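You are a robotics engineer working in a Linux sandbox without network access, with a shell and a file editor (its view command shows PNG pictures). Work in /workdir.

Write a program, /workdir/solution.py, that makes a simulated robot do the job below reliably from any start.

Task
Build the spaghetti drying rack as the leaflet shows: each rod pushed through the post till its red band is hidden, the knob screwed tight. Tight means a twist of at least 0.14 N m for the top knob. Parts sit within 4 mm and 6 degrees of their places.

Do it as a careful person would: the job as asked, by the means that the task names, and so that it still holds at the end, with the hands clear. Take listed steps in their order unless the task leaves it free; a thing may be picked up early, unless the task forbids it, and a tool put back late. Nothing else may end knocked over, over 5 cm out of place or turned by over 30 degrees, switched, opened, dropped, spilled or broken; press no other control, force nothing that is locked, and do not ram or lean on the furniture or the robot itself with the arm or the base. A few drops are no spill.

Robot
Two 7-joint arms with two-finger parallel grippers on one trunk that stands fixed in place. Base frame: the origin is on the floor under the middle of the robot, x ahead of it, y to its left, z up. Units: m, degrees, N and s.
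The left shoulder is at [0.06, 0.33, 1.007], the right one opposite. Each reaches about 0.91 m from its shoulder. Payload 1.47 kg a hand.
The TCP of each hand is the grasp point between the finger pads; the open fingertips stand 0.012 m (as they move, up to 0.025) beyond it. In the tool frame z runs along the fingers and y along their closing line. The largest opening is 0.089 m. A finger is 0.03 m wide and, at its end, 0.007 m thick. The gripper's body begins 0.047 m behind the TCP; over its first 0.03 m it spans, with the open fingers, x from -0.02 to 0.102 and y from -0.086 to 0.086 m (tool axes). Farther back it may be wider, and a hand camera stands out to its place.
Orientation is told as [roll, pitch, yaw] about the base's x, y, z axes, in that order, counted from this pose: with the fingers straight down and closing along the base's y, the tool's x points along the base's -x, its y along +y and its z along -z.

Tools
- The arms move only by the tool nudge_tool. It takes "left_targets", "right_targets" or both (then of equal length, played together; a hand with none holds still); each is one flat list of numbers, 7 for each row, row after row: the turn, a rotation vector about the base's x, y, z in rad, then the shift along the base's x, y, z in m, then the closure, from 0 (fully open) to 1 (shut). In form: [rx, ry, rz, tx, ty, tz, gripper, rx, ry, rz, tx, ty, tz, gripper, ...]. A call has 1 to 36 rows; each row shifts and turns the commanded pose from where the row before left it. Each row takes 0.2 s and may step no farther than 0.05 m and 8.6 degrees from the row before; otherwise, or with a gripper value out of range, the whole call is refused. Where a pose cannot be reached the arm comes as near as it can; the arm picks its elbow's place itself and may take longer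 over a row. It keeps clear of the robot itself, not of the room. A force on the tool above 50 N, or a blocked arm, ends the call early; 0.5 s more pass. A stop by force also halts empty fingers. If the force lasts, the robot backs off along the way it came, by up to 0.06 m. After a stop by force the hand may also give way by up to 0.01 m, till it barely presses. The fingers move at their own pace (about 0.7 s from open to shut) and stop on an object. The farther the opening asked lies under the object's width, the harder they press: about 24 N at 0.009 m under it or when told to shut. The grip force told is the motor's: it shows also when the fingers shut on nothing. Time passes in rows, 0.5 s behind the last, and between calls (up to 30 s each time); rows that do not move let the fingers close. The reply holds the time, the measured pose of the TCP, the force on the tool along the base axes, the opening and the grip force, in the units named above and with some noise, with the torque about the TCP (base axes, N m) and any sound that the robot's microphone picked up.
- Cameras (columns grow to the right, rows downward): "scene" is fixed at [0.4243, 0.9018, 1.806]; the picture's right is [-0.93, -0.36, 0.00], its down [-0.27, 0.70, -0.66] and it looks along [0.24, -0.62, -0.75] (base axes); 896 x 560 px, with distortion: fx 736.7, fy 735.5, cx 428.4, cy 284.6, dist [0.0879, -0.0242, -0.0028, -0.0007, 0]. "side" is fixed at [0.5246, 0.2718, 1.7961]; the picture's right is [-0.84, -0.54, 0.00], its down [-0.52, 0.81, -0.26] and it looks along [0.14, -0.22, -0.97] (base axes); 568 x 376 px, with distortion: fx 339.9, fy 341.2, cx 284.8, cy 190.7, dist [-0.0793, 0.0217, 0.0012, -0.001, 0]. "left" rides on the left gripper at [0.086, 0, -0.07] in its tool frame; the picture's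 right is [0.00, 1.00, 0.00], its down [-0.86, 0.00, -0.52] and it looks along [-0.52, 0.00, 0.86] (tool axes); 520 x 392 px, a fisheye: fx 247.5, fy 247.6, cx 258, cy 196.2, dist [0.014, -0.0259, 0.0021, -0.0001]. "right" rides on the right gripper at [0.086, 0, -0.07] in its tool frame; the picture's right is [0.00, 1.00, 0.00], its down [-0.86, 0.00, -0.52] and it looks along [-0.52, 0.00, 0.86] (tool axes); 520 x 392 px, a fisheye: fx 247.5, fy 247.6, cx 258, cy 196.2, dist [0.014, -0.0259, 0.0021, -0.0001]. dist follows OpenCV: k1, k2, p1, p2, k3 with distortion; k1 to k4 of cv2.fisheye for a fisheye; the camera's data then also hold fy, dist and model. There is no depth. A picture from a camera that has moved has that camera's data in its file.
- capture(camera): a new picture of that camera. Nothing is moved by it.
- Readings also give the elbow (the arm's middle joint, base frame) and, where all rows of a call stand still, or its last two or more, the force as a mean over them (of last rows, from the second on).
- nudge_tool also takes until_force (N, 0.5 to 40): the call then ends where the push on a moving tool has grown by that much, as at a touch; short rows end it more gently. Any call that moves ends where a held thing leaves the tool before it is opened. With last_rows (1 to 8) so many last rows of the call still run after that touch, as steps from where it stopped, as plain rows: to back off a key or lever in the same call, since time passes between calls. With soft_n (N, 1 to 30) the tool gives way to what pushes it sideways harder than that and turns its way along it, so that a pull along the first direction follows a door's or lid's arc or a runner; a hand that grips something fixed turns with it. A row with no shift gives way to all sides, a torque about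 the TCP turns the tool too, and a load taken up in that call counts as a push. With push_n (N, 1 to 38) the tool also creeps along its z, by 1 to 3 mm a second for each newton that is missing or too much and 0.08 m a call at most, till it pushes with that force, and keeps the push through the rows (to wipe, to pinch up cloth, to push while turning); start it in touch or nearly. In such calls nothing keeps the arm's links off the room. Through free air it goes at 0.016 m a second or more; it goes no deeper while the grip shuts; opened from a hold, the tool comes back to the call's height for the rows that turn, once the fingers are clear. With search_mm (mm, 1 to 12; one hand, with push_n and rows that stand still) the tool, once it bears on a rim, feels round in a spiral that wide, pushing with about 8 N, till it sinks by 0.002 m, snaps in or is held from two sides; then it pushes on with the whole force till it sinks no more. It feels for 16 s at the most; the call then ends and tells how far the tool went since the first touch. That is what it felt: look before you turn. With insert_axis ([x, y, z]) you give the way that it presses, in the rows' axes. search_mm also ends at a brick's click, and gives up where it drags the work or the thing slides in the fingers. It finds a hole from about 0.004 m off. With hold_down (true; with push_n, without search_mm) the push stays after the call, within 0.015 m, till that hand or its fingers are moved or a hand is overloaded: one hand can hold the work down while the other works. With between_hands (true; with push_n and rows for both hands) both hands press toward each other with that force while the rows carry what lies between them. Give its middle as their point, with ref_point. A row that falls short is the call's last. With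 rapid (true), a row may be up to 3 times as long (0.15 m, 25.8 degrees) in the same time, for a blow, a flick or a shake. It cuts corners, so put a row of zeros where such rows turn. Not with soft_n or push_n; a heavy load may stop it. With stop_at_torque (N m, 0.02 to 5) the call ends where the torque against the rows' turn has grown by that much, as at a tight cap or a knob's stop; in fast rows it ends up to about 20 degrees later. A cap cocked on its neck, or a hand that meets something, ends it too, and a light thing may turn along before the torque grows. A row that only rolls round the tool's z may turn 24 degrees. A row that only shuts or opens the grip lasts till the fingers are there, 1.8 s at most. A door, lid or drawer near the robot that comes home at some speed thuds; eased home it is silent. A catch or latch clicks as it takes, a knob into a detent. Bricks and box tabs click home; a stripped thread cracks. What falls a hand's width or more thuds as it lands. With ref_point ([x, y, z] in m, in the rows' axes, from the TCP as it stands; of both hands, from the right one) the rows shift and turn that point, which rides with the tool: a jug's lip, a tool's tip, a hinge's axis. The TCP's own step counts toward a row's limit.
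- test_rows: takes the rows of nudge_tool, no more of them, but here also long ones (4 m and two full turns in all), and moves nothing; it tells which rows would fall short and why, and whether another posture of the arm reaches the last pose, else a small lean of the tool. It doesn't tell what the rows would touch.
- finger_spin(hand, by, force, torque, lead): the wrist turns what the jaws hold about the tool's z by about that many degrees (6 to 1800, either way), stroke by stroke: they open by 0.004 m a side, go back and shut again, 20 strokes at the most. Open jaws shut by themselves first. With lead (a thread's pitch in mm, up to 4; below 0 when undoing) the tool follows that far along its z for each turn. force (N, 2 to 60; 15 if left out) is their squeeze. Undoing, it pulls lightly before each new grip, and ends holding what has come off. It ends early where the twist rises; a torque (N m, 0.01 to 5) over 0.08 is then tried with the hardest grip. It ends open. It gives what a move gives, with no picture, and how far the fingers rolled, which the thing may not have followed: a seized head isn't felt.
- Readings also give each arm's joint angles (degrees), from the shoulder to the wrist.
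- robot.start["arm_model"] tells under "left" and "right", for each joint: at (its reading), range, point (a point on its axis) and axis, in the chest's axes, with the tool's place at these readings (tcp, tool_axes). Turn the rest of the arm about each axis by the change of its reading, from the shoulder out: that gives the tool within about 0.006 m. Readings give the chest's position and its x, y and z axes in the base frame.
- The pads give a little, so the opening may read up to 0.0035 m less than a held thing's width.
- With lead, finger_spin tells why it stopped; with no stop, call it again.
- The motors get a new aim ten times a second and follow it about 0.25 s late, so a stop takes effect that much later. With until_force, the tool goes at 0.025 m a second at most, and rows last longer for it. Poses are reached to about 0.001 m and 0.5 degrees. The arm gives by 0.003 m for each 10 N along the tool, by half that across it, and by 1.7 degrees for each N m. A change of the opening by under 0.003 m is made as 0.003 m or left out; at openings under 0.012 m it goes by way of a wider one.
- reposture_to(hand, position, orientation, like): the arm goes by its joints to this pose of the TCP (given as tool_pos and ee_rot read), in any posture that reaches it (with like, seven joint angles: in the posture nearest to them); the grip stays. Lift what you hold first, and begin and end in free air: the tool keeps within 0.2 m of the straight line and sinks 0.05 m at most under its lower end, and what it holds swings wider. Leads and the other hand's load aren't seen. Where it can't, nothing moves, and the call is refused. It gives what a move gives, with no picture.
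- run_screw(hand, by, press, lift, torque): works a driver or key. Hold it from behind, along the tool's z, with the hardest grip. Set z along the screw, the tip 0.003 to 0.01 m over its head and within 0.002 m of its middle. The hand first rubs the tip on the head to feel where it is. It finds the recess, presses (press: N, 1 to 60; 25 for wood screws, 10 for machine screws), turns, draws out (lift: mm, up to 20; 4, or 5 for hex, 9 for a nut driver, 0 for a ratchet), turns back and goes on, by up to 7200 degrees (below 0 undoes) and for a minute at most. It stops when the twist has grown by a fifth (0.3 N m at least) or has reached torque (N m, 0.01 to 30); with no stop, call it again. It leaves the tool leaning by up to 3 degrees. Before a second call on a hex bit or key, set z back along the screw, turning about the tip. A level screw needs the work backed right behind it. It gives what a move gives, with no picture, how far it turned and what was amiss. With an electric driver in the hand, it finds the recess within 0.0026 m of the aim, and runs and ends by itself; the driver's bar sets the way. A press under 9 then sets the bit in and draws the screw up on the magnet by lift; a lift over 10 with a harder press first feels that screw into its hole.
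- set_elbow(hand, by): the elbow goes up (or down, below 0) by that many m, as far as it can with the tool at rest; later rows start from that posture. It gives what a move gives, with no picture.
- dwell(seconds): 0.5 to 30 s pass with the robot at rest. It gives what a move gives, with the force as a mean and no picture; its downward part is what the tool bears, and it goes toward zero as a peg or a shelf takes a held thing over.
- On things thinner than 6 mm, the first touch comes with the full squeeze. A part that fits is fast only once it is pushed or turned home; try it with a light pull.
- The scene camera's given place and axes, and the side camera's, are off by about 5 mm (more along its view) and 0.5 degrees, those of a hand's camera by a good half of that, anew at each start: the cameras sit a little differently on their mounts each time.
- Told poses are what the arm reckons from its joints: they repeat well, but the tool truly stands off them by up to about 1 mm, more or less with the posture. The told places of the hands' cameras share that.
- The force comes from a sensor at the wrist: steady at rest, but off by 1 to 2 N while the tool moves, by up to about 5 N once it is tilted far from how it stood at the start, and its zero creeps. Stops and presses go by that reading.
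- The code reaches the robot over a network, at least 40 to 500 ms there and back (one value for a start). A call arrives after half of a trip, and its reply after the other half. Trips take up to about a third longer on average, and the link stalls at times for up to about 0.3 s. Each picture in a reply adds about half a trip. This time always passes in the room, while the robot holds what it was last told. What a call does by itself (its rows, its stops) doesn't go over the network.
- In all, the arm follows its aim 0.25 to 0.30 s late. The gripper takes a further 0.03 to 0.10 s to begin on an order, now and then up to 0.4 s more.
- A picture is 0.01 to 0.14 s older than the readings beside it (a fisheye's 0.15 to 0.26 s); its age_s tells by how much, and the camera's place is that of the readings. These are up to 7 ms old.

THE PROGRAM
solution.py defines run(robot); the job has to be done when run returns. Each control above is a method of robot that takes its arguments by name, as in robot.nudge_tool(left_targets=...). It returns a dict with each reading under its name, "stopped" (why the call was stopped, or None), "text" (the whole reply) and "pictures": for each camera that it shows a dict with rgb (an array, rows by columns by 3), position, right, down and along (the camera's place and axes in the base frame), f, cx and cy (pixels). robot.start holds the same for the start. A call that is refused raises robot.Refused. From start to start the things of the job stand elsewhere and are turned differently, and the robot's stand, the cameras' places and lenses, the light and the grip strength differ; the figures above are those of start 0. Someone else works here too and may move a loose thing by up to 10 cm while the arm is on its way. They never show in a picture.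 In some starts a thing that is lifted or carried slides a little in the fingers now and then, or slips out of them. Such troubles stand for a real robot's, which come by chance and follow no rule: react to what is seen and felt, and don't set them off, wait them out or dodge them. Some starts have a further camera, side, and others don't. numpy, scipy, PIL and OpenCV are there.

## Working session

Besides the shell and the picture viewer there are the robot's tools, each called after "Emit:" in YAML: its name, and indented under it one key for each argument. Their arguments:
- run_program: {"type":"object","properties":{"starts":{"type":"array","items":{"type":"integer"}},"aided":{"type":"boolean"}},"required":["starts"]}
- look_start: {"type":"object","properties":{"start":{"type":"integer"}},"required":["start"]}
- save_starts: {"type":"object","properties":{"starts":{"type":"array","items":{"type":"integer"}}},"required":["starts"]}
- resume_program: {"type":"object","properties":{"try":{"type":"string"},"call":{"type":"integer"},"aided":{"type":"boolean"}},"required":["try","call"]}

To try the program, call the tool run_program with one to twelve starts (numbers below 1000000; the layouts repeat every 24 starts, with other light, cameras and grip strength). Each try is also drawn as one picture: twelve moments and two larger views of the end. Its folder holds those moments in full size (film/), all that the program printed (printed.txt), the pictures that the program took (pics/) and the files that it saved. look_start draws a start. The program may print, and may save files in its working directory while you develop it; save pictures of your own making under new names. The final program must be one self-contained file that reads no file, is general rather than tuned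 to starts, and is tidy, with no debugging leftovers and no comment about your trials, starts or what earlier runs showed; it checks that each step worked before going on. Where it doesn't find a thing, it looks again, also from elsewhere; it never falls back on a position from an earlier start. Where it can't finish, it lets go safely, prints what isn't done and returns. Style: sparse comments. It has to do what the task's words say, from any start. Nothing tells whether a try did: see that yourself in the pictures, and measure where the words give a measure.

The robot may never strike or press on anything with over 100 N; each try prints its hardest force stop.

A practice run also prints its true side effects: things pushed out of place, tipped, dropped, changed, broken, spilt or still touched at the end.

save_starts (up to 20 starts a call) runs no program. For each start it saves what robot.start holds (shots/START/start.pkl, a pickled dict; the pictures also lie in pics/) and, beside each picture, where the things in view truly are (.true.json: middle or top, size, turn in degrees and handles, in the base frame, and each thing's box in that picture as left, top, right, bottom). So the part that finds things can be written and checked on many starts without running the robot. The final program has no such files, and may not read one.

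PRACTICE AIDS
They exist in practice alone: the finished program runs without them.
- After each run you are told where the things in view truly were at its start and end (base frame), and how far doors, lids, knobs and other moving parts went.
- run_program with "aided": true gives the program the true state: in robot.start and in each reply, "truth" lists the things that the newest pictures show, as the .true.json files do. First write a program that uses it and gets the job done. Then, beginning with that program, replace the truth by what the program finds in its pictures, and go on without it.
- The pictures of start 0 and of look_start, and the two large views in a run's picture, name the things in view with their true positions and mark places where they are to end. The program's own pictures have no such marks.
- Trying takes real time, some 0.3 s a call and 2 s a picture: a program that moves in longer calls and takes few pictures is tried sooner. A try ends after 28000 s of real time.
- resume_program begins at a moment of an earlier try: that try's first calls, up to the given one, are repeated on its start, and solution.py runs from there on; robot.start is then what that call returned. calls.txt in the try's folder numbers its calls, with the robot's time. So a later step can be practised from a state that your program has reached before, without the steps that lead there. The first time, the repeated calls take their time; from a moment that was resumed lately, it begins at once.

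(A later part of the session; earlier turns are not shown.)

```bash
cd /workdir; sed -n '1,140p' runs/021_start46/log.txt | cut -c1-230
```

```text
STEP finding the parts 0.0
STEP the lower foot 48.6
  site [0.554  0.132  0.7389] room 0.14272559
  v10 refit lower foot 0.98 [-0.5 -0.1 -1.3]mm [-0.   0.2 -0.2]deg err [0, 0, -2]
  v11 refit lower foot 0.97 [-0.2 -0.3  0.3]mm [-0.1  0.1 -0. ]deg err [0, 0, -2]
  feel left 30 went 30.1 False F[-0.2  0.2  0.2]
  [call 29 nudge_tool] stopped in row 6 (left hand): the held thing left the tool; the commanded pose is now the measured one 
Trouble with the lower foot: the left hand was stopped on its way.
  [call 33 nudge_tool]  ['left hand out of reach, approached as far as the arm can: row 14 (row 14: joint 7 at its end (1 is at the shoulder); short by 0.0 m and 5.0 degrees)']
Clearing the hands: the left hand was stopped on its way.
  v14 survey [('rod', 0.65, [294, -111, -5]), ('rod', 0.66, [264, -89, -5]), ('rod', 0.64, [369, -132, -5]), ('upp', 0.95, [1, 0, -1]), ('low', 0.93, [0, 0, -1]), ('pos', 0.85, [-1, 0, -1]), ('kno', 0.84, [1, -2, -1])] rods 12
STEP the lower foot 94.2
  v15 refit lower foot 0.98 [ 0.  -0.4 -1.2]mm [-0.   0.1  0. ]deg err [0, 0, -2]
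  v16 refit lower foot 0.98 [ 0.  -0.1  0.4]mm [-0.  0. -0.]deg err [0, 0, -2]
  feel left 30 went 30.3 False F[-0.2  0.1  0.4]
  v17 hold lower foot 0.97 moved [-0.2  0.  -0.1]mm [0. 0. 0.]deg err [1, 0, -2] w0.046
  v18 hold lower foot 0.96 moved [0.3 0.3 0.1]mm [ 0.1  0.1 -0.1]deg err [1, -1, -2] w0.046
  feel left 14 went 7.6 True F[-0.2  0.1 -1.9]
STEP the upper foot 126.8
  v20 refit upper foot 0.98 [-0.4 -0.2 -1.5]mm [ 0.   0.6 -0.1]deg err [0, -1, -2]
  v21 refit upper foot 0.99 [-0.1  0.1  0.4]mm [-0.  -0.1 -0. ]deg err [0, 0, -2]
  feel left 30 went 30.2 False F[-0.2  0.1  0.2]
  v22 hold upper foot 0.90 moved [-0.1  0.4  0.1]mm [ 0.  -0.  -0.1]deg err [0, 0, -2] w0.046
  v23 rack 0.92 [ 0.2  0.  -0.1]mm [-0.   0.   0.2]deg err [1, 1, -1]; 
  v24 hold upper foot 0.98 moved [ 0.4 -0.4 -0.4]mm [ 0.   0.1 -0. ]deg err [0, 0, -1] w0.046
  v24 rack 0.91 [-0.1 -0.4  0.2]mm [-0.  -0.  -0.2]deg err [1, 0, -1]; 
  feel left 22 went 16.3 True F[-0.3  0.3 -1.4]
STEP the post 156.8
  v26 refit post 0.91 [ 0.6  1.3 -0.7]mm [ 0.3 -0.1  0.7]deg err [-2, 0, -1]
  v27 refit post 0.89 [-0.2  0.2  0.2]mm [0. 0. 0.]deg err [-2, 0, -1]
  feel left 30 went 31.2 False F[-0.2  0.3  0.3]
  v28 hold post 0.86 moved [0.2 1.  0.3]mm [ 0.1  0.2 -0. ]deg err [-1, -1, -1] w0.0355
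  v30 rack 0.96 [ 0.9  0.1 -0. ]mm [-0.   0.  -0.1]deg err [1, 0, -1]; 
  v32 hold post 0.76 moved [-0.2 -0.6  1. ]mm [-0.  -0.1 -0.1]deg err [1, -1, -1] w0.0355
  v32 rack 0.94 [ 0.  -0.1 -0. ]mm [ 0.  0. -0.]deg err [1, 0, -1]; 
  feel left 34 went 6.5 True F[-0.5 -0.7 -2.1]
  v34 hold post 0.79 moved [ 0.1 -0.3 -0.1]mm [ 0.1 -0.3 -0.2]deg err [1, -1, -2] w0.0355
  v34 rack 0.95 [0.4 0.2 0. ]mm [ 0.  -0.   0.1]deg err [1, 1, -1]; 
  feel left 34 went 29.0 True F[-0.6  0.   0. ]
  [call 112 nudge_tool]  ['left hand out of reach, approached as far as the arm can: row 11 (row 11: joint 5, 7 at its end (1 is at the shoulder); short by 0.001 m and 8.0 degrees)']
Trouble with the post: the left hand was stopped on its way.
  [call 115 nudge_tool]  ['left hand out of reach, approached as far as the arm can: row 4 (row 4: joint 5, 7 at its end (1 is at the shoulder); short by 0.001 m and 3.0 degrees)']
Clearing the hands: the left hand was stopped on its way.
  v39 rack 0.94 [ 0.2 -0.6  0.1]mm [ 0.  -0.   0.2]deg err [1, -1, -1]; 0.83 [-0.4 -0.9 -0.7]mm [-0.3  0.   0.4]deg err [0, -1, -2]; tilt 0.1
  v39 rack 0.94 [-0.  0.  0.]mm [ 0. -0.  0.]deg err [1, -1, -1]; 0.83 [ 0.  -0.1 -0. ]mm [-0.  -0.   0.1]deg err [0, -1, -2]; tilt 0.2
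  rod 0 off 0.2 0.16
  v39 survey [('fee', 0.94, [1, -1, -1]), ('pos', 0.83, [0, -1, -2]), ('kno', 0.87, [1, -2, -1])] rods 9
STEP rod 1 216.2
  v40 rack 0.96 [-0.1  0.6 -0. ]mm [-0. -0. -0.]deg err [0, 0, -1]; 0.90 [-0.1  0.6  0.2]mm [ 0.1  0.2 -0.5]deg err [1, 0, -2]; tilt 0.1
  v41 rack 0.96 [-0.   0.1 -0. ]mm [ 0. -0.  0.]deg err [0, 0, -1]; 0.89 [0.1 0.1 0.1]mm [ 0.  -0.1  0. ]deg err [1, 0, -2]; tilt 0.1
  v42 rack 0.97 [ 1.3  0.2 -0.1]mm [0.  0.  1.6]deg err [0, 1, -1]; 0.89 [0.1 0.2 0.1]mm [ 0.  -0.   0.2]deg err [0, 0, -2]; tilt 0.7
  v43 rack 0.92 [ 0.1 -0.3 -0.1]mm [-0.   0.  -0.1]deg err [0, 0, -1]; 0.92 [-0.3  0.2 -1.4]mm [-0.4  0.4  0.3]deg err [0, 0, -1]; tilt 0.2
  v44 rack 0.95 [ 1.   0.5 -0. ]mm [-0.  -0.   0.9]deg err [0, 1, -1]; 0.92 [ 0.1  0.2 -0. ]mm [ 0. -0. -0.]deg err [1, 0, -3]; tilt 0.4
  v45 rack 0.94 [-0.1 -0.  -0. ]mm [-0.  -0.   0.1]deg err [0, 1, -1]; 0.90 [-0.2 -0.2  0.1]mm [-0.2  0.   0.2]deg err [1, 0, -2]; tilt 0.2
  v46 rack 0.92 [-0.4  1.  -0. ]mm [-0.  -0.   0.1]deg err [0, 1, -1]; 0.89 [ 0.   0.1 -0. ]mm [ 0. -0. -0.]deg err [0, 0, -3]; tilt 0.3
  v47 refit rod 0.92 [-2.3  3.3 -0.6]mm [ 0.8  0.3 -0. ]deg err [1, 0, 0]
  v48 refit rod 0.94 [0.  0.1 0. ]mm [ 0.1 -0.  -0. ]deg err [1, 0, 0]
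  feel right 30 went 29.3 False F[0.2 0.9 2.3]
  v49 hold rod 0.90 moved [-0.3  0.1 -0.2]mm [-0.3 -0.2  0.2]deg err [0, 1, 0] w0.012
  v50 hold rod 0.89 moved [0.4 1.5 0.5]mm [-0.1 -2.3 -0.1]deg err [0, 1, 0] w0.0115
  v50 rack 0.96 [1.  1.6 0. ]mm [-0.   0.  -0.2]deg err [2, 2, -1]; 0.79 [0.3 0.1 0.2]mm [-0.1 -0.   1. ]deg err [2, 0, -2]; tilt 0.3
  v51 hold rod 0.92 moved [ 0.3 -0.   0.2]mm [ 0.1 -0.6 -0.1]deg err [1, 1, -1] w0.0115
  v51 rack 0.96 [-0.2 -0.3 -0. ]mm [-0.  0. -0.]deg err [1, 2, -1]; 0.76 [-0.2  0.2 -0.6]mm [-0.  -0.  -0.1]deg err [1, 1, -3]; tilt 0.3
  feel right 16 went 16.1 False F[-0.3 -0.2  0.1]
  feel right 111 went 110.7 False F[-0.4 -0.2  0.4]
  v52 hold rod 0.85 moved [ 0.1 -0.1  0.1]mm [0. 0. 0.]deg err [0, 1, 0] w0.0115
  v52 rack 0.96 [-0.5 -0.3  0. ]mm [-0.  -0.  -0.1]deg err [1, 2, -1]; 0.81 [-0.7  0.1  0.1]mm [-0.   0.1  0.9]deg err [1, 1, -3]; tilt 0.3
  feel right 25 went 26.1 False F[-1.  -0.6  0.5]
  v53 rack 0.97 [0.9 0.2 0. ]mm [ 0. -0. -0.]deg err [2, 2, -1]; 0.74 [ 0.8 -0.2  0.4]mm [0.1 0.  0.2]deg err [2, 0, -3]; tilt 0.4
  rod 0 off 28.2 0.33
Trouble with rod 1: the rod is not in its hole.
  v60 rack 0.90 [-0.3 -2.2  0.3]mm [-0.   0.   0.2]deg err [1, 0, -1]; 0.75 [ 0.1 -0.9  0.3]mm [-0.1 -0.4 -1.5]deg err [1, 0, -1]; tilt 0.1
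  v60 rack 0.90 [-0.   0.   0.1]mm [-0.  0. -0.]deg err [1, 0, -1]; 0.76 [ 0.  -0.1  0. ]mm [-0.  -0.  -0.2]deg err [1, 0, -1]; tilt 0.1
  rod 0 off 1.0 0.73
  v60 survey [('fee', 0.9, [1, 0, -1]), ('pos', 0.76, [1, 0, -1]), ('kno', 0.81, [1, -1, -1])] rods 8
STEP rod 2 363.9
  v61 rack 0.95 [-0.9  0.3 -0.1]mm [ 0.   0.  -0.1]deg err [0, 0, -1]; 0.85 [-0.4 -0.1 -0.4]mm [ 0.   0.2 -0.1]deg err [1, 0, -2]; tilt 0.1
  v62 rack 0.95 [-0.1 -0.1 -0.1]mm [-0. -0.  0.]deg err [0, 0, -1]; 0.86 [-0.3  0.1 -0. ]mm [0.  0.  0.2]deg err [0, 0, -2]; tilt 0.2
  v63 rack 0.96 [ 1.1  1.2 -0.1]mm [ 0.  -0.   0.4]deg err [0, 0, -1]; 0.88 [ 0.   0.1 -0. ]mm [ 0. -0. -0.]deg err [1, 0, -3]; tilt 0.2
  v64 rack 0.95 [ 0.1 -0.  -0.1]mm [-0. -0.  0.]deg err [0, -1, -1]; 0.84 [-0.1  0.1  0.2]mm [-0.1 -0.   0.1]deg err [1, 0, -1]; tilt 0.2
  v65 rack 0.95 [ 0.3  0.3 -0. ]mm [-0.  -0.  -0.1]deg err [0, 0, -1]; 0.86 [ 0. -0. -0.]mm [-0.  -0.   0.1]deg err [1, -1, -3]; tilt 0.5
  v66 refit rod 0.92 [ 0.1  0.7 -0.5]mm [-0.2 -0.3 -0. ]deg err [0, 2, 0]
  v67 refit rod 0.95 [-0.3 -0.1  0.1]mm [-0.1 -0.  -0. ]deg err [0, 1, 0]
  feel right 30 went 28.2 False F[-0.1  0.4  2.5]
  v68 hold rod 0.84 moved [0.2 0.  0.1]mm [-0.1 -0.3  0. ]deg err [1, 1, -1] w0.012
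  v69 hold rod 0.90 moved [0.2 1.5 0.2]mm [-0.3  0.4  0. ]deg err [1, 1, 0] w0.012
  v69 rack 0.95 [0.3 2.3 0. ]mm [0.  0.  0.1]deg err [1, 1, -1]; 0.77 [0.4 0.6 0.4]mm [-0.1 -0.2  1. ]deg err [1, 0, -2]; tilt 0.3
  v70 hold rod 0.92 moved [ 0.  -0.1  0.1]mm [ 0.1 -0.3 -0.1]deg err [1, 1, 0] w0.012
  v70 rack 0.94 [ 0.  -0.3  0.1]mm [ 0.  0. -0.]deg err [1, 1, -1]; 0.71 [-0.   0.2 -0.2]mm [-0.1 -0.1  0.3]deg err [1, 0, -2]; tilt 0.2
  feel right 16 went 16.0 False F[0. 0. 0.]
  feel right 111 went 110.6 False F[-0.5 -0.1 -0.1]
  v71 hold rod 0.87 moved [ 0.   0.3 -0. ]mm [-0.2  0.1  0.1]deg err [1, 0, 0] w0.012
  v71 rack 0.92 [-0.  -0.2  0.1]mm [ 0.   0.  -0.1]deg err [1, 1, -1]; 0.83 [-0.4  0.1 -0. ]mm [ 0.   0.  -0.2]deg err [1, 1, -2]; tilt 0.2
  feel right 26 went 26.2 False F[0.  0.  0.2]
  v72 rack 0.92 [-0.1  0.   0. ]mm [0.  0.  0.2]deg err [1, 1, -1]; 0.73 [ 0.  0. -0.]mm [0.  0.  1.1]deg err [1, 1, -2]; tilt 0.3
  rod 1 off 3.8 0.60
STEP rod 2 433.2
  v73 rack 0.94 [-0.2 -1.9 -0.1]mm [-0.  -0.  -0.1]deg err [0, 0, -1]; 0.87 [ 0.1 -0.7 -0. ]mm [-0.1 -0.1 -1.9]deg err [0, 0, -1]; tilt 0.1
  v74 rack 0.95 [-0.7  0.4 -0.1]mm [ 0.  -0.   0.5]deg err [1, 0, -1]; 0.86 [-0.2  0.1 -0.1]mm [ 0.  0. -0.]deg err [1, 0, -2]; tilt 0.6
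  feel right 20 went 19.7 False F[-0.6  0.   0.7]
  feel right 1 went 1.5 False F[ 0.1 -0.2  0.3]
  v76 rack 0.91 [0.3 2.1 0.1]mm [ 0.   0.  -0.1]deg err [2, 2, -1]; 0.68 [0.2 0.6 0.3]mm [-0.1 -0.2  1.8]deg err [1, 0, -2]; tilt 0.5
  rod 1 off -0.2 0.60
STEP rod 3 463.8
  v77 rack 0.97 [-0.2 -2.3 -0. ]mm [-0.  -0.  -0.1]deg err [1, 0, -1]; 0.86 [-0.1 -0.9 -0.4]mm [ 0.2 -0.2 -1. ]deg err [1, 0, -1]; tilt 0.2
  v78 rack 0.95 [ 0.6  0.9 -0.1]mm [-0.  -0.   0.9]deg err [1, 0, -1]; 0.90 [0.1 0.  0. ]mm [ 0.  -0.   0.2]deg err [0, -1, -2]; tilt 0.4
  v79 rack 0.97 [-0.1 -0.1 -0.1]mm [-0. -0. -0.]deg err [1, 0, -1]; 0.86 [ 0.  -0.1 -0.2]mm [-0.  -0.3  0.1]deg err [1, 0, -2]; tilt 0.2
  v80 rack 0.98 [-0.2  0.3 -0.1]mm [-0.  -0.   0.4]deg err [1, 1, -1]; 0.90 [-0.   0.1 -0.1]mm [0.  0.  0.3]deg err [1, -1, -3]; tilt 0.4
  v81 rack 0.97 [ 0.  -0.3 -0. ]mm [-0. -0. -0.]deg err [0, 0, -1]; 0.89 [-0.4 -0.3  0.1]mm [-0.1 -0.3  0.3]deg err [1, 0, -2]; tilt 0.2
  v82 rack 0.98 [ 0.1  0.2 -0.1]mm [-0.  -0.   0.3]deg err [1, 0, -1]; 0.90 [ 0.  0. -0.]mm [ 0.  -0.   0.2]deg err [1, -1, -3]; tilt 0.5
  v83 rack 0.97 [-0.  -0.1 -0. ]mm [-0. -0. -0.]deg err [1, 0, -1]; 0.90 [-0.3 -0.1 -0. ]mm [ 0.  -0.3  0.4]deg err [1, 0, -2]; tilt 0.2
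  v84 rack 0.97 [ 0.1 -0.1 -0. ]mm [-0.  -0.   0.6]deg err [1, 0, -1]; 0.92 [ 0. -0.  0.]mm [-0.   0.   0.2]deg err [1, 0, -3]; tilt 0.6
  v85 rack 0.97 [-0.1 -0.  -0. ]mm [-0.  -0.  -0.1]deg err [0, 0, -2]; 0.90 [ 0.  -0.2 -0. ]mm [ 0.  -0.5  0.1]deg err [0, 0, -2]; tilt 0.2
  v86 rack 0.98 [ 0.1  0.2 -0. ]mm [-0.  -0.   0.5]deg err [0, 0, -2]; 0.92 [-0.  0.  0.]mm [0.  0.  0.1]deg err [0, 0, -2]; tilt 0.5
Trouble with rod 3: the rack does not turn.
  v89 rack 0.95 [ 0.5  0.6 -0.1]mm [-0.  0.  0.]deg err [0, 0, -2]; 0.83 [0.3 0.8 0.4]mm [ 0.2 -0.6  0.1]deg err [0, 0, -1]; tilt 0.1
  v89 rack 0.95 [ 0.  0. -0.]mm [-0.  0. -0.]deg err [0, 0, -2]; 0.82 [0.2 0.1 0.1]mm [ 0.  -0.1  0.1]deg err [0, 0, -1]; tilt 0.2
  rod 2 off 16.4 0.24
  v89 survey [('fee', 0.95, [0, 0, -2]), ('pos', 0.82, [0, 0, -1]), ('rod', 0.61, [-11, -3, -5]), ('kno', 0.83, [1, -1, -1])] rods 8
STEP rod 3 520.5
  v90 rack 0.98 [-0.5 -1.  -0. ]mm [-0.  -0.  -0.1]deg err [-1, 0, -2]; 0.87 [-0.4 -0.7 -0.7]mm [-0.1  0.3 -0.7]deg err [0, 0, -2]; tilt 0.1
  v91 rack 0.96 [ 0.1  0.5 -0. ]mm [-0. -0.  0.]deg err [0, 0, -2]; 0.89 [-0.2  0.1 -0.1]mm [-0.1  0.   0.7]deg err [0, 0, -2]; tilt 0.2
  v92 rack 0.98 [ 0.1 -0.3  0. ]mm [-0.  -0.   0.5]deg err [0, 0, -2]; 0.89 [ 0. -0.  0.]mm [-0.  -0.   0.2]deg err [0, -1, -2]; tilt 0.4
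  v93 refit rod 0.95 [-1.1  2.3 -0.3]mm [0.6 0.2 0. ]deg err [0, 1, -1]
  v94 refit rod 0.93 [ 0.1  0.3 -0. ]mm [ 0.1 -0.   0. ]deg err [0, 1, 0]
  feel right 30 went 28.6 False F[0.5 0.8 2.7]
  v95 hold rod 0.87 moved [ 0.3 -0.  -0. ]mm [-0.3 -0.6  0.2]deg err [0, 1, 0] w0.0115
  v96 hold rod 0.90 moved [0.3 1.3 0.3]mm [-0.  -2.1 -0.1]deg err [1, 0, 0] w0.0115
  v96 rack 0.92 [-0.5  2.5  0.1]mm [ 0.   0.  -0.2]deg err [1, 2, -2]; 0.72 [0.2 0.6 0.2]mm [-0.1 -0.1  0.5]deg err [1, 0, -2]; tilt 0.3
  v97 hold rod 0.92 moved [ 0.5 -0.2  0.3]mm [ 0.1 -0.4 -0. ]deg err [0, 1, 0] w0.0115
  v97 rack 0.93 [-0.4 -0.3  0.1]mm [ 0.   0.  -0.1]deg err [1, 2, -2]; 0.70 [-0.6 -0.5 -0.3]mm [-0.   0.   0.4]deg err [0, 0, -2]; tilt 0.4
  feel right 16 went 16.3 False F[ 0.  -0.1  0. ]
  feel right 110 went 110.5 False F[0.2 0.1 0.1]
  v98 hold rod 0.85 moved [ 0.1 -0.   0. ]mm [ 0.  0. -0.]deg err [1, 0, 0] w0.0115
  v98 rack 0.94 [-0.2 -0.4  0.1]mm [ 0.  0. -0.]deg err [1, 2, -1]; 0.83 [ 0.   0.2 -0.2]mm [-0.  -0.2  0. ]deg err [0, 1, -3]; tilt 0.3
  feel right 25 went 24.5 False F[-1.4 -1.4 -0.1]
  v99 rack 0.91 [0.  0.7 0. ]mm [ 0.  0. -0.]deg err [1, 2, -1]; 0.72 [0.2 0.3 0.1]mm [0.  0.  1.3]deg err [1, 1, -2]; tilt 0.3
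  rod 2 off -0.4 0.82
STEP rod 4 587.1
  v100 rack 0.95 [ 1.5 -2.3 -0. ]mm [-0.  0.  0.]deg err [0, 0, -1]; 0.87 [ 0.5 -0.1  0.1]mm [ 0.2 -0.  -1.6]deg err [0, 0, -1]; tilt 0.1
```

```bash
cd /workdir; sed -n '232,380p' runs/021_start46/log.txt | cut -c1-200
```

```text
STEP rod 8 918.0
  v155 rack 0.91 [ 0.3  0.  -0. ]mm [-0.   0.  -0.4]deg err [0, -1, -1]; 0.88 [ 0.2  0.1 -0.3]mm [-0.1 -0.1 -0.2]deg err [0, -1, -2]; tilt 0.1
  v156 rack 0.93 [-0.6 -0.  -0.1]mm [-0.   0.   0.3]deg err [0, 0, -1]; 0.87 [ 0.1 -0.3  0.1]mm [-0.  -0.1 -0.2]deg err [0, -1, -2]; tilt 0.2
  v157 rack 0.99 [-1.   0.7 -0. ]mm [ 0.  -0.   0.1]deg err [1, 0, -1]; 0.91 [-0.3  0.1 -0. ]mm [0.  0.1 0.2]deg err [1, -1, -3]; tilt 0.2
  v158 rack 0.96 [ 0.  -0.1 -0. ]mm [-0.  0.  0.]deg err [0, 0, -1]; 0.88 [-0.  -0.2  0.1]mm [ 0.1 -0.1 -0.2]deg err [1, 0, -2]; tilt 0.2
  v159 rack 0.99 [-0.  -0.1 -0. ]mm [-0. -0. -0.]deg err [0, 0, -1]; 0.92 [-0.  0. -0.]mm [-0.   0.   0.3]deg err [1, -1, -3]; tilt 0.3
  v160 rack 0.94 [ 0. -0. -0.]mm [-0.  0.  0.]deg err [0, 0, -1]; 0.87 [ 0.2 -0.2 -0.3]mm [ 0.1 -0.  -0.2]deg err [0, 0, -2]; tilt 0.3
  v161 rack 0.96 [-0.1  0.2 -0. ]mm [-0.   0.   0.1]deg err [1, 0, -1]; 0.93 [-0.1  0.  -0. ]mm [0.  0.  0.3]deg err [0, 0, -3]; tilt 0.4
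  v162 rack 0.97 [ 0.  -0.2 -0. ]mm [-0.  -0.  -0.1]deg err [0, 0, -1]; 0.87 [ 0.3 -0.1  0.2]mm [ 0.2  0.1 -0. ]deg err [1, 0, -2]; tilt 0.2
  v163 rack 0.98 [ 0.1  0.2 -0. ]mm [-0.  -0.   0.3]deg err [0, 0, -1]; 0.92 [ 0.   0.1 -0. ]mm [ 0.  -0.   0.3]deg err [0, -1, -3]; tilt 0.4
  v164 rack 0.95 [-0.6 -0.4 -0. ]mm [-0. -0. -0.]deg err [1, 0, -1]; 0.88 [-0.1 -0.4 -0. ]mm [ 0.2  0.  -0.1]deg err [1, 0, -2]; tilt 0.2
  v165 rack 0.98 [ 0.2  0.2 -0. ]mm [-0.  -0.   0.1]deg err [1, 0, -1]; 0.91 [ 0.  0. -0.]mm [-0.  -0.   0.3]deg err [0, -1, -3]; tilt 0.5
Trouble with rod 8: the rack does not turn.
  v172 rack 0.93 [0.  0.2 0.2]mm [-0.   0.  -0.1]deg err [1, 0, -1]; 0.85 [-0.3  0.3  0.4]mm [ 0.2  0.5 -0.1]deg err [1, 0, -1]; tilt 0.1
  v172 rack 0.93 [-0.  -0.   0.1]mm [-0.  0.  0.]deg err [1, 0, -1]; 0.85 [-0.   0.1  0.1]mm [ 0.   0.  -0.1]deg err [1, 0, -1]; tilt 0.1
  rod 7 off 34.1 0.15
  v172 survey [('fee', 0.93, [1, 0, -1]), ('pos', 0.85, [1, 0, -1]), ('kno', 0.86, [1, -1, 0])] rods 2
STEP rod 8 1017.2
  v173 rack 0.89 [ 0.4 -0.2 -0. ]mm [-0.   0.  -0.4]deg err [0, 0, -1]; 0.92 [ 0.4 -0.1 -0.8]mm [-0.2 -0.1 -0. ]deg err [1, 0, -2]; tilt 0.1
  v174 rack 0.95 [-0.1  0.1 -0. ]mm [-0.   0.   0.3]deg err [0, 0, -1]; 0.87 [ 0.2 -0.2  0.5]mm [-0.1 -0.1 -0.1]deg err [1, 0, -1]; tilt 0.2
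  v175 rack 0.98 [-0.4 -0.1 -0. ]mm [-0.  -0.   0.4]deg err [1, 0, -1]; 0.91 [ 0.   0.1 -0. ]mm [ 0.  -0.   0.4]deg err [1, 0, -3]; tilt 0.3
  v176 rack 0.95 [ 0.3 -0.2 -0. ]mm [-0.  -0.  -0.1]deg err [0, 0, -1]; 0.86 [ 0.2 -0.2 -0.1]mm [ 0.1  0.1 -0.1]deg err [1, 0, -2]; tilt 0.2
  v177 rack 0.98 [-1.  -0.3 -0. ]mm [-0.  -0.   0.3]deg err [0, 0, -1]; 0.88 [-0.2 -0.   0. ]mm [-0.   0.   0.1]deg err [0, 0, -3]; tilt 0.3
  v178 rack 0.95 [-0.1 -0.1 -0. ]mm [-0.   0.  -0.1]deg err [0, 0, -1]; 0.85 [-0.1 -0.3 -0.2]mm [-0.1  0.1  0.4]deg err [0, 0, -2]; tilt 0.2
  v179 rack 0.95 [ 0.   0.1 -0. ]mm [-0.  -0.   0.4]deg err [0, 0, -1]; 0.89 [-0.  -0.1  0. ]mm [-0.  -0.   0.2]deg err [1, 0, -3]; tilt 0.3
  v180 rack 0.98 [ 0.1 -0.  -0. ]mm [-0. -0. -0.]deg err [0, 0, -1]; 0.83 [0.3 0.2 0. ]mm [-0.   0.2 -0.1]deg err [0, 0, -2]; tilt 0.2
  v181 rack 0.94 [ 0.   0.1 -0. ]mm [-0.  -0.   0.4]deg err [0, 0, -1]; 0.90 [ 0.  0. -0.]mm [ 0.  -0.   0.2]deg err [1, 0, -3]; tilt 0.4
  v182 rack 0.95 [-0.1 -0.1 -0. ]mm [-0. -0. -0.]deg err [0, 0, -1]; 0.86 [0.  0.1 0.1]mm [ 0.1  0.2 -0. ]deg err [0, 0, -2]; tilt 0.2
  v183 rack 0.94 [ 0.1 -0.1 -0. ]mm [-0.  -0.   0.2]deg err [0, 0, -1]; 0.90 [-0.1 -0.1  0. ]mm [-0.   0.   0.1]deg err [1, 0, -3]; tilt 0.4
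Trouble with rod 8: the rack does not turn.
  v190 rack 0.92 [-0.3  0.1  0.2]mm [ 0.  -0.   0.1]deg err [0, 0, -1]; 0.84 [-0.1  0.8  0.2]mm [0.3 0.3 0.2]deg err [0, 0, -2]; tilt 0.1
  v190 rack 0.92 [-0.  -0.   0.1]mm [ 0. -0. -0.]deg err [0, 0, -1]; 0.85 [-0.   0.1  0.1]mm [0. 0. 0.]deg err [0, 0, -1]; tilt 0.1
  rod 7 off -73.6 0.20
  v190 survey [('fee', 0.92, [0, 0, -1]), ('pos', 0.85, [0, 0, -1]), ('kno', 0.81, [1, -1, -1])] rods 2
STEP rod 8 1115.1
  v191 rack 0.89 [ 0.3 -0.3 -0. ]mm [-0.   0.  -0.5]deg err [0, 0, -1]; 0.89 [ 0.2 -0.4 -0.3]mm [-0.2 -0.1  0.1]deg err [0, 0, -2]; tilt 0.1
  v192 rack 0.93 [-0.   0.3 -0. ]mm [-0.  -0.   0.4]deg err [0, 0, -1]; 0.87 [ 0.3 -0.1  0. ]mm [-0.1 -0.  -0.1]deg err [0, 0, -2]; tilt 0.2
  v193 rack 0.95 [ 0.   0.1 -0. ]mm [-0.  -0.   0.1]deg err [0, 0, -1]; 0.89 [ 0.1 -0.  -0. ]mm [-0.  -0.   0.1]deg err [0, 0, -3]; tilt 0.4
  v194 rack 0.96 [-0.1 -0.1 -0. ]mm [-0. -0. -0.]deg err [0, 0, -1]; 0.85 [-0.   0.2 -0.1]mm [ 0.1  0.2 -0.1]deg err [0, -1, -2]; tilt 0.2
  v195 rack 0.97 [ 0.1 -0.2 -0. ]mm [-0.  -0.   0.4]deg err [0, 0, -1]; 0.90 [ 0.  -0.1  0.1]mm [-0.  -0.   0.2]deg err [1, -1, -3]; tilt 0.4
  v196 refit rod 0.91 [0.6 0.2 0.3]mm [-0.1 -0.1  0. ]deg err [0, 1, 0]
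  v197 refit rod 0.94 [-0.1 -0.   0. ]mm [0. 0. 0.]deg err [0, 1, 0]
  feel right 30 went 28.5 True F[-0.5  0.8 -0.3]
  v198 hold rod 0.92 moved [-0.3 -0.5 -0.4]mm [ 0. -0.  0.]deg err [1, 1, 0] w0.0115
  v199 hold rod 0.88 moved [0.6 0.8 0.2]mm [-0.1 -0.1 -0. ]deg err [1, 1, 0] w0.0115
  v199 rack 0.91 [-2.2 -1.3  0. ]mm [-0.  -0.  -0.1]deg err [1, 2, -1]; 0.66 [-0.2 -0.1  0.1]mm [ 0.1 -0.1  0.2]deg err [1, 0, -2]; tilt 0.5
  v200 hold rod 0.86 moved [0.1 0.1 0. ]mm [ 0.  -0.3 -0. ]deg err [0, 1, 0] w0.0115
  v200 rack 0.92 [0.3 0.3 0. ]mm [-0.  -0.   0.1]deg err [1, 2, -1]; 0.70 [-0.   0.1 -0. ]mm [-0.   0.2  0.3]deg err [1, 0, -2]; tilt 0.3
  feel right 16 went 16.3 False F[-0.4  0.  -0.3]
  feel right 111 went 111.1 False F[ 0.1  0.1 -0.2]
  v201 hold rod 0.75 moved [-0.4  0.2 -0.2]mm [-0.2 -0.1  0.1]deg err [0, 1, 0] w0.0115
  v201 rack 0.72 [-0.   0.3  0. ]mm [-0.  -0.  -0.1]deg err [1, 2, -1]; 0.86 [-0.4 -0.3  0.2]mm [-0.  -0.   0.2]deg err [1, 0, -2]; tilt 0.3
  feel right 26 went 25.9 False F[-0.4  0.4  0. ]
  v202 rack 0.94 [ 0.1 -0.4  0. ]mm [ 0.  0. -0.]deg err [1, 2, -1]; 0.72 [-0.7  0.3  0.5]mm [-0.   0.2  0.8]deg err [1, 1, -2]; tilt 0.1
  rod 7 off -0.3 0.79
STEP rod 9 1197.2
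  v203 rack 0.94 [ 1.6  1.1 -0. ]mm [0.  0.  0.1]deg err [0, 0, -1]; 0.82 [ 0.3 -0.  -0.8]mm [-0.2  0.2 -1.3]deg err [1, 0, -2]; tilt 0.1
  v204 rack 0.91 [ 0.6  0.7 -0. ]mm [-0.  -0.   0.7]deg err [1, -1, -1]; 0.91 [ 0.4 -0.   0.1]mm [-0.  -0.1  0.5]deg err [1, 0, -3]; tilt 0.4
  v205 rack 0.97 [ 0.2 -0.1 -0. ]mm [0. 0. 0.]deg err [0, -1, -1]; 0.84 [ 0.4  0.2 -0.1]mm [-0.   0.2  0.3]deg err [1, 0, -2]; tilt 0.3
  v206 rack 0.87 [ 0. -0. -0.]mm [-0.  -0.   0.9]deg err [0, -1, -1]; 0.90 [ 0.1 -0.1  0.1]mm [ 0.  -0.   0.4]deg err [0, 0, -2]; tilt 0.4
  v207 rack 0.97 [ 0.3  0.  -0. ]mm [0. 0. 0.]deg err [0, -1, -1]; 0.89 [ 0.2  0.2 -0.3]mm [0.  0.2 0.3]deg err [1, 0, -2]; tilt 0.3
  v208 rack 0.88 [-0.   0.1 -0. ]mm [-0.   0.   0.3]deg err [0, -1, -1]; 0.84 [ 0.2  0.1 -0. ]mm [ 0.  -0.1  0.5]deg err [0, 0, -3]; tilt 0.4
  v209 rack 0.95 [ 0.1 -0.1  0. ]mm [ 0.  -0.   0.2]deg err [0, -1, -1]; 0.84 [0.  0.2 0.1]mm [0.  0.2 0. ]deg err [1, 0, -1]; tilt 0.3
  v210 rack 0.94 [-0.1  0.  -0. ]mm [-0.   0.   0.9]deg err [0, -1, -1]; 0.88 [0.1 0.1 0. ]mm [ 0.  -0.   0.4]deg err [0, 0, -3]; tilt 0.4
  v211 rack 0.97 [ 0.2 -0.1 -0. ]mm [ 0. -0.  0.]deg err [0, -1, -1]; 0.87 [0.  0.1 0.1]mm [-0.   0.2  0.5]deg err [0, 0, -2]; tilt 0.2
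  v212 rack 0.90 [-0.3  0.1 -0. ]mm [-0.   0.   0.4]deg err [0, -1, -1]; 0.86 [ 0.1  0.2 -0.1]mm [ 0.  -0.   0.5]deg err [1, 0, -3]; tilt 0.3
Trouble with rod 9: the rack does not turn.
  v215 rack 0.91 [-0.5 -0.4 -0.1]mm [ 0.  -0.   0.3]deg err [1, 0, -1]; 0.83 [-0.4 -0.1  0.1]mm [0.  0.3 0.5]deg err [1, 0, -2]; tilt 0.1
  v215 rack 0.91 [-0.  -0.  -0.1]mm [ 0. -0. -0.]deg err [1, 0, -1]; 0.83 [-0.1 -0.   0. ]mm [-0.   0.   0.1]deg err [1, 0, -2]; tilt 0.2
  rod 8 off -52.3 0.20
  v215 survey [('fee', 0.91, [1, 0, -1]), ('pos', 0.83, [1, 0, -2]), ('kno', 0.86, [2, -1, 0])] rods 1
STEP rod 9 1249.5
  v216 rack 0.98 [0.7 0.2 0. ]mm [0. 0. 0.]deg err [0, -1, -1]; 0.85 [ 0.1 -0.1  0. ]mm [-0.  -0.  -0.1]deg err [1, 0, -2]; tilt 0.2
  v217 rack 0.95 [-0.1  0.3 -0. ]mm [ 0.  -0.  -0.2]deg err [0, -1, -2]; 0.81 [0.1 0.2 0.4]mm [-0.  -0.1 -0.2]deg err [1, -1, -1]; tilt 0.2
  v218 rack 0.90 [-0. -0. -0.]mm [-0.  -0.   0.6]deg err [0, -1, -2]; 0.91 [ 0.  -0.1 -0.1]mm [-0.  -0.   0.4]deg err [1, 0, -3]; tilt 0.4
  v219 rack 0.97 [ 0.2 -0.  -0. ]mm [ 0.  -0.   0.2]deg err [0, -1, -2]; 0.85 [ 0.1 -0.2  0.1]mm [0.2 0.  0.3]deg err [1, 1, -2]; tilt 0.2
  v220 rack 0.91 [-0.1  0.1 -0. ]mm [-0.  -0.   0.4]deg err [0, 0, -2]; 0.90 [ 0.1 -0.   0. ]mm [-0.  -0.   0.3]deg err [1, 0, -2]; tilt 0.4
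  v221 rack 0.97 [ 0.1  0.1 -0. ]mm [ 0. -0. -0.]deg err [0, 0, -2]; 0.86 [ 0.2 -0.  -0.1]mm [0.1 0.1 0.1]deg err [1, 1, -1]; tilt 0.3
  v222 rack 0.90 [-0.3 -0.2 -0. ]mm [-0.   0.   0.4]deg err [0, 0, -2]; 0.90 [ 0.  0. -0.]mm [ 0.  -0.   0.5]deg err [1, 0, -3]; tilt 0.4
  v223 rack 0.98 [ 0.2  0.2 -0. ]mm [0.  0.  0.3]deg err [0, 0, -2]; 0.84 [0.4 0.1 0.1]mm [ 0.  -0.   0.2]deg err [0, 0, -2]; tilt 0.3
  v224 rack 0.87 [-0.1 -0.2 -0. ]mm [-0.   0.   0.4]deg err [0, 0, -2]; 0.93 [-0.  0. -0.]mm [ 0.  -0.   0.4]deg err [1, 0, -3]; tilt 0.4
  v225 rack 0.97 [-0.1  0.1 -0. ]mm [ 0.  -0.   0.3]deg err [0, 0, -2]; 0.85 [-0.1 -0.1  0.2]mm [0.1 0.1 0.1]deg err [1, 1, -1]; tilt 0.2
  v226 rack 0.91 [-0.1  0.  -0. ]mm [-0.  -0.   0.7]deg err [0, 0, -2]; 0.88 [ 0.2  0.  -0.1]mm [-0.  -0.   0.6]deg err [1, 0, -3]; tilt 0.4
Trouble with rod 9: the rack does not turn.
  v233 rack 0.93 [-0.4 -0.4  0.1]mm [-0.  -0.   0.2]deg err [1, 0, -1]; 0.84 [-0.3  0.9  0.4]mm [0.3 0.2 0.4]deg err [1, 0, -1]; tilt 0.0
  v233 rack 0.93 [-0.  -0.   0.1]mm [-0. -0.  0.]deg err [1, 0, -1]; 0.84 [0.  0.1 0.1]mm [0.1 0.  0.1]deg err [1, 0, -1]; tilt 0.1
  rod 8 off -56.9 0.15
  v233 survey [('fee', 0.93, [1, 0, -1]), ('pos', 0.84, [1, 0, -1]), ('rod', 0.63, [427, -72, -108]), ('kno', 0.79, [2, -1, 0])] rods 2
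STEP rod 9 1352.3
  v234 rack 0.99 [ 0.7  0.4 -0. ]mm [-0.  0. -0.]deg err [0, 0, -1]; 0.86 [ 0.  -0.1 -0.3]mm [-0.1 -0.1 -0.3]deg err [1, 0, -2]; tilt 0.1
  v235 rack 0.97 [-0.1 -0.2 -0. ]mm [ 0. -0. -0.]deg err [0, 0, -1]; 0.86 [ 0.1 -0.1  0. ]mm [-0.  -0.   0.1]deg err [1, 0, -2]; tilt 0.1
  v236 rack 0.91 [-0.2  0.1 -0. ]mm [-0.   0.   0.5]deg err [0, 0, -1]; 0.90 [ 0.1 -0.1 -0. ]mm [-0.  -0.   0.5]deg err [1, -1, -3]; tilt 0.2
  v237 rack 0.97 [ 0.3  0.1 -0. ]mm [ 0.  -0.   0.1]deg err [0, 0, -1]; 0.84 [0.1 0.1 0.3]mm [-0.   0.1  0.2]deg err [1, 0, -2]; tilt 0.2
  v238 rack 0.94 [ 0.1 -0.2 -0. ]mm [ 0.  -0.   0.8]deg err [0, 0, -1]; 0.84 [ 0.2 -0.  -0. ]mm [-0.  -0.1  0.5]deg err [1, 0, -2]; tilt 0.3
  v239 rack 0.96 [ 0.1 -0.1 -0. ]mm [0.  0.  0.1]deg err [0, 0, -1]; 0.85 [ 0.3  0.2 -0.1]mm [-0.1  0.1  0.3]deg err [0, 0, -1]; tilt 0.3
  v240 rack 0.91 [-0.   0.2 -0. ]mm [-0.   0.   0.2]deg err [0, 0, -1]; 0.84 [ 0.1 -0.1 -0. ]mm [-0.  -0.   0.3]deg err [0, 0, -3]; tilt 0.5
  v241 rack 0.97 [-0.1  0.1 -0. ]mm [0.  0.  0.3]deg err [0, 0, -1]; 0.87 [-0.3  0.1 -0.2]mm [ 0.1  0.1 -0. ]deg err [0, 0, -2]; tilt 0.3
  v242 rack 0.97 [-0.4 -0.2 -0. ]mm [0.  0.  0.1]deg err [0, -1, -2]; 0.87 [-0.   0.2  0. ]mm [ 0. -0.  0.]deg err [0, 0, -2]; tilt 0.4
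Trouble with rod 9: the rod lay out of reach.
  v249 rack 0.94 [-0.6 -0.5 -0. ]mm [ 0.  -0.   0.3]deg err [1, 0, -2]; 0.84 [-0.6 -0.1  0.3]mm [0.1 0.4 0.4]deg err [1, 0, -1]; tilt 0.1
  v249 rack 0.94 [ 0.  0. -0.]mm [ 0. -0.  0.]deg err [1, 0, -2]; 0.84 [-0.   0.   0.1]mm [0.  0.  0.1]deg err [1, 0, -1]; tilt 0.1
  rod 8 off 26.2 0.26
  v249 survey [('fee', 0.94, [1, 0, -2]), ('pos', 0.84, [1, 0, -1]), ('kno', 0.77, [1, -1, 0])] rods 1
STEP rod 9 1451.5
  v250 rack 0.99 [ 0.5  0.6 -0. ]mm [-0.   0.  -0.1]deg err [1, -1, -2]; 0.85 [ 0.1  0.1 -0.5]mm [-0.1 -0.1 -0.2]deg err [1, -1, -2]; tilt 0.1
  v251 rack 0.97 [ 0.  -0.1 -0. ]mm [ 0. -0. -0.]deg err [0, -1, -2]; 0.86 [-0.1  0.1 -0.1]mm [-0.  0.  0.]deg err [1, -1, -2]; tilt 0.1
  v252 rack 0.97 [-0.2 -0.1 -0. ]mm [ 0.   0.  -0.4]deg err [0, -1, -2]; 0.82 [-0.   0.1 -0. ]mm [0.  0.  0.1]deg err [1, -1, -3]; tilt 0.3
  v253 refit rod 0.93 [ 0.4 -0.3  0.1]mm [-0.5 -0.   0. ]deg err [0, 0, -1]
  v254 refit rod 0.92 [0.1 0.4 0.4]mm [-0.1  0.   0. ]deg err [1, 0, 0]
  feel right 30 went 30.4 False F[ 0.1  0.3 -0.7]
  v255 hold rod 0.87 moved [-0.1 -0.7  0.5]mm [ 0.   0.3 -0.1]deg err [0, 1, -1] w0.0115
  v256 hold rod 0.90 moved [ 0.2  0.1 -0.3]mm [-0.   0.2  0. ]deg err [1, 1, -1] w0.0115
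  feel right 14 went 7.4 True F[ 0.5  0.  -0.4]
STEP rod 9 1504.5
  v257 rack 0.99 [-0.  0.  0.]mm [-0.  -0.   0.1]deg err [0, -1, -2]; 0.86 [ 0.4 -0.1 -0.2]mm [ 0.1  0.1 -0.1]deg err [0, -1, -2]; tilt 0.2
  v258 rack 0.96 [-0.1  0.1 -0. ]mm [ 0.  -0.  -0.2]deg err [0, -1, -2]; 0.85 [-0.4 -0.   0.4]mm [ 0.   0.1 -0.2]deg err [0, -1, -1]; tilt 0.1
  v259 rack 0.97 [ 0.1 -0.  -0. ]mm [ 0.  -0.   0.4]deg err [0, -1, -2]; 0.86 [ 0.1 -0.2  0. ]mm [-0.  -0.   0.1]deg err [1, -1, -3]; tilt 0.4
  v260 refit rod 0.91 [ 0.   0.1 -0.3]mm [ 0.2 -0.1  0. ]deg err [1, 1, -1]
  v261 refit rod 0.90 [0.2 0.2 0. ]mm [-0.  -0.1  0. ]deg err [1, 1, -1]
  feel right 30 went 30.6 False F[-0.5  0.8 -0.6]
  v262 hold rod 0.91 moved [-0.4 -0.7  0.4]mm [0.  0.1 0.1]deg err [1, 1, -1] w0.0115
  v263 hold rod 0.89 moved [0.  0.8 0.2]mm [-0.1 -0.  -0. ]deg err [0, 1, -1] w0.0115
  v263 rack 0.94 [-1.2 -2.6  0. ]mm [-0.  -0.  -0.1]deg err [1, 2, -2]; 0.72 [-0.1 -0.1  0.6]mm [-0.1  0.1  0.3]deg err [1, -1, -2]; tilt 0.4
  v264 hold rod 0.85 moved [-0.  -0.1 -0.2]mm [ 0.2 -0.2 -0.1]deg err [0, 1, -1] w0.0115
  v264 rack 0.95 [ 0.7 -0.   0. ]mm [-0. -0.  0.]deg err [0, 2, -1]; 0.78 [ 0.2 -0.1  0.3]mm [-0.1  0.1 -0. ]deg err [0, -1, -2]; tilt 0.5
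  feel right 16 went 16.3 False F[-0.2  0.   0. ]
  feel right 111 went 110.8 False F[-0.2 -0.1 -0.3]
  v265 hold rod 0.89 moved [0.2 0.2 0.2]mm [ 0.2  0.1 -0.2]deg err [1, 1, 0] w0.0115
  v265 rack 0.97 [0.6 0.1 0. ]mm [-0.   0.  -0.1]deg err [-1, 2, -1]; 0.79 [-0.2 -0.2 -0.1]mm [ 0.3 -0.1  0.3]deg err [1, 0, -2]; tilt 0.3
  feel right 26 went 26.4 False F[-0.4 -0.2  0.1]
  v266 rack 0.92 [0.1 0.1 0. ]mm [-0.  0.  0.]deg err [-1, 2, -1]; 0.70 [-0.3  0.   0.4]mm [-0.1  0.1  0.2]deg err [1, -1, -1]; tilt 0.4
  rod 8 off 15.0 0.82
STEP rod 9 1556.4
  feel right 20 went 20.4 False F[-0.2  0.1  0.2]
  feel right 15 went 15.3 False F[-0.3  0.4  0.1]
  v268 rack 0.93 [-0.6  0.   0. ]mm [-0.  0. -0.]deg err [0, 2, -1]; 0.85 [-0.2  0.1 -0.4]mm [ 0.   0.  -0.8]deg err [1, 0, -2]; tilt 0.3
  rod 8 off 11.4 0.82
STEP rod 9 1570.0
  feel right 20 went 20.3 False F[-0.1  0.   0.3]
  feel right 11 went 11.2 False F[ 0.3  0.  -0.1]
  v270 rack 0.94 [0.2 0.  0. ]mm [-0.  -0.  -0.1]deg err [0, 2, -1]; 0.80 [-0.2 -0.1 -0.2]mm [ 0.1  0.  -0.1]deg err [1, 1, -2]; tilt 0.2
  rod 8 off 6.9 0.77
Not done: rod 9 and what follows it.
real 2655
```

```bash
cd /workdir; ls runs/021_start46/pics | wc -l; for d in runs/0[01][0-9]_* runs/02*; do echo $d $(stat -c %y $d/printed.txt | cut -c12-19) $(tail -1 $d/log.txt 2>/dev/null | cut -c1-20) $(tail -1 $d/calls.txt | cut -c1-40); done | tail -14; sed -n '105,118p' runs/021_start46/calls.txt | cut -c1-150; du -sh runs; df -h /workdir | tail -1
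```

```text
548
runs/017_start18 18:58:57 11 17.8 s capture
runs/017_start19 18:58:36 11 15.6 s capture
runs/017_start21 18:59:17 11 18.6 s capture
runs/017_start23 18:59:17 11 16.6 s capture
runs/017_start5 18:59:21 11 16.9 s capture
runs/017_start7 18:58:35 11 19.1 s capture
runs/017_start8 18:58:55 11 19.0 s capture
runs/018_start19 19:18:09 29 71.5 s capture
runs/018_start21 19:18:13 29 80.1 s capture
runs/018_start5 19:18:10 29 73.5 s capture
runs/018_start8 19:18:02 28 74.4 s capture
runs/019_start46 19:24:24 real 272 131 209.9 s capture
runs/020_start46 19:27:43 real 104 34 83.2 s capture
runs/021_start46 20:14:31 real 2655 1075 1603.0 s nudge_tool
105 179.7 s capture
106 179.9 s capture
107 182.0 s nudge_tool
108 182.1 s capture
109 182.2 s capture
110 183.7 s nudge_tool
111 185.1 s nudge_tool
112 186.9 s nudge_tool
113 188.4 s nudge_tool
114 189.6 s nudge_tool
115 189.7 s capture
116 189.8 s capture
117 191.2 s nudge_tool
118 192.7 s nudge_tool
803M	runs
/dev/vda        252G  2.5G   79G   4% /
```

```bash
cd /workdir; cat dev/show.py; python3 dev/show.py a 0.9 3 runs/021_start46/v053.pkl runs/021_start46/v265.pkl runs/021_start46/v266.pkl runs/021_start46/v268.pkl runs/021_start46/v270.pkl runs/021_start46/v259.pkl; ls dev/v | tail -3
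```

```text
import sys,pickle,cv2,numpy as np
out=sys.argv[1]; sc=float(sys.argv[2]); nc=int(sys.argv[3]); ims=[]
for f in sys.argv[4:]:
    if f.endswith('.pkl'): im=pickle.load(open(f,'rb'))['pic']['rgb'][:,:,::-1]
    else: im=cv2.imread(f)
    im=cv2.resize(im,None,fx=sc,fy=sc,interpolation=cv2.INTER_CUBIC)
    cv2.putText(im,f.split('/')[-1],(5,18),0,.6,(0,255,255),1); ims.append(im)
H=max(i.shape[0] for i in ims);W=max(i.shape[1] for i in ims)
ims=[cv2.copyMakeBorder(i,0,H-i.shape[0],0,W-i.shape[1],0) for i in ims]
while len(ims)%nc: ims.append(ims[0]*0)
cv2.imwrite(out,np.vstack([np.hstack(ims[k:k+nc]) for k in range(0,len(ims),nc)]))
m12.png
m18.png
m6.pngTraceback (most recent call last):
  File "/workdir/dev/show.py", line 11, in <module>
    cv2.imwrite(out,np.vstack([np.hstack(ims[k:k+nc]) for k in range(0,len(ims),nc)]))
    ~~~~~~~~~~~^^^^^^^^^^^^^^^^^^^^^^^^^^^^^^^^^^^^^^^^^^^^^^^^^^^^^^^^^^^^^^^^^^^^^^^
cv2.error: OpenCV(4.12.0) /io/opencv/modules/imgcodecs/src/loadsave.cpp:1051: error: (-2:Unspecified error) could not find a writer for the specified extension in function 'imwrite_'
```

```bash
cd /workdir; python3 dev/show.py dev/v/a.png 0.9 3 runs/021_start46/v053.pkl runs/021_start46/v265.pkl runs/021_start46/v266.pkl runs/021_start46/v268.pkl runs/021_start46/v270.pkl runs/021_start46/v259.pkl; ls runs/021_start46/pics | sed 's/^[0-9]*_//' | sort | uniq -c
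```

```text
    153 left.json
    153 left.png
    106 right.json
    106 right.png
     14 scene.json
     14 scene.png
      1 side.json
      1 side.png
```

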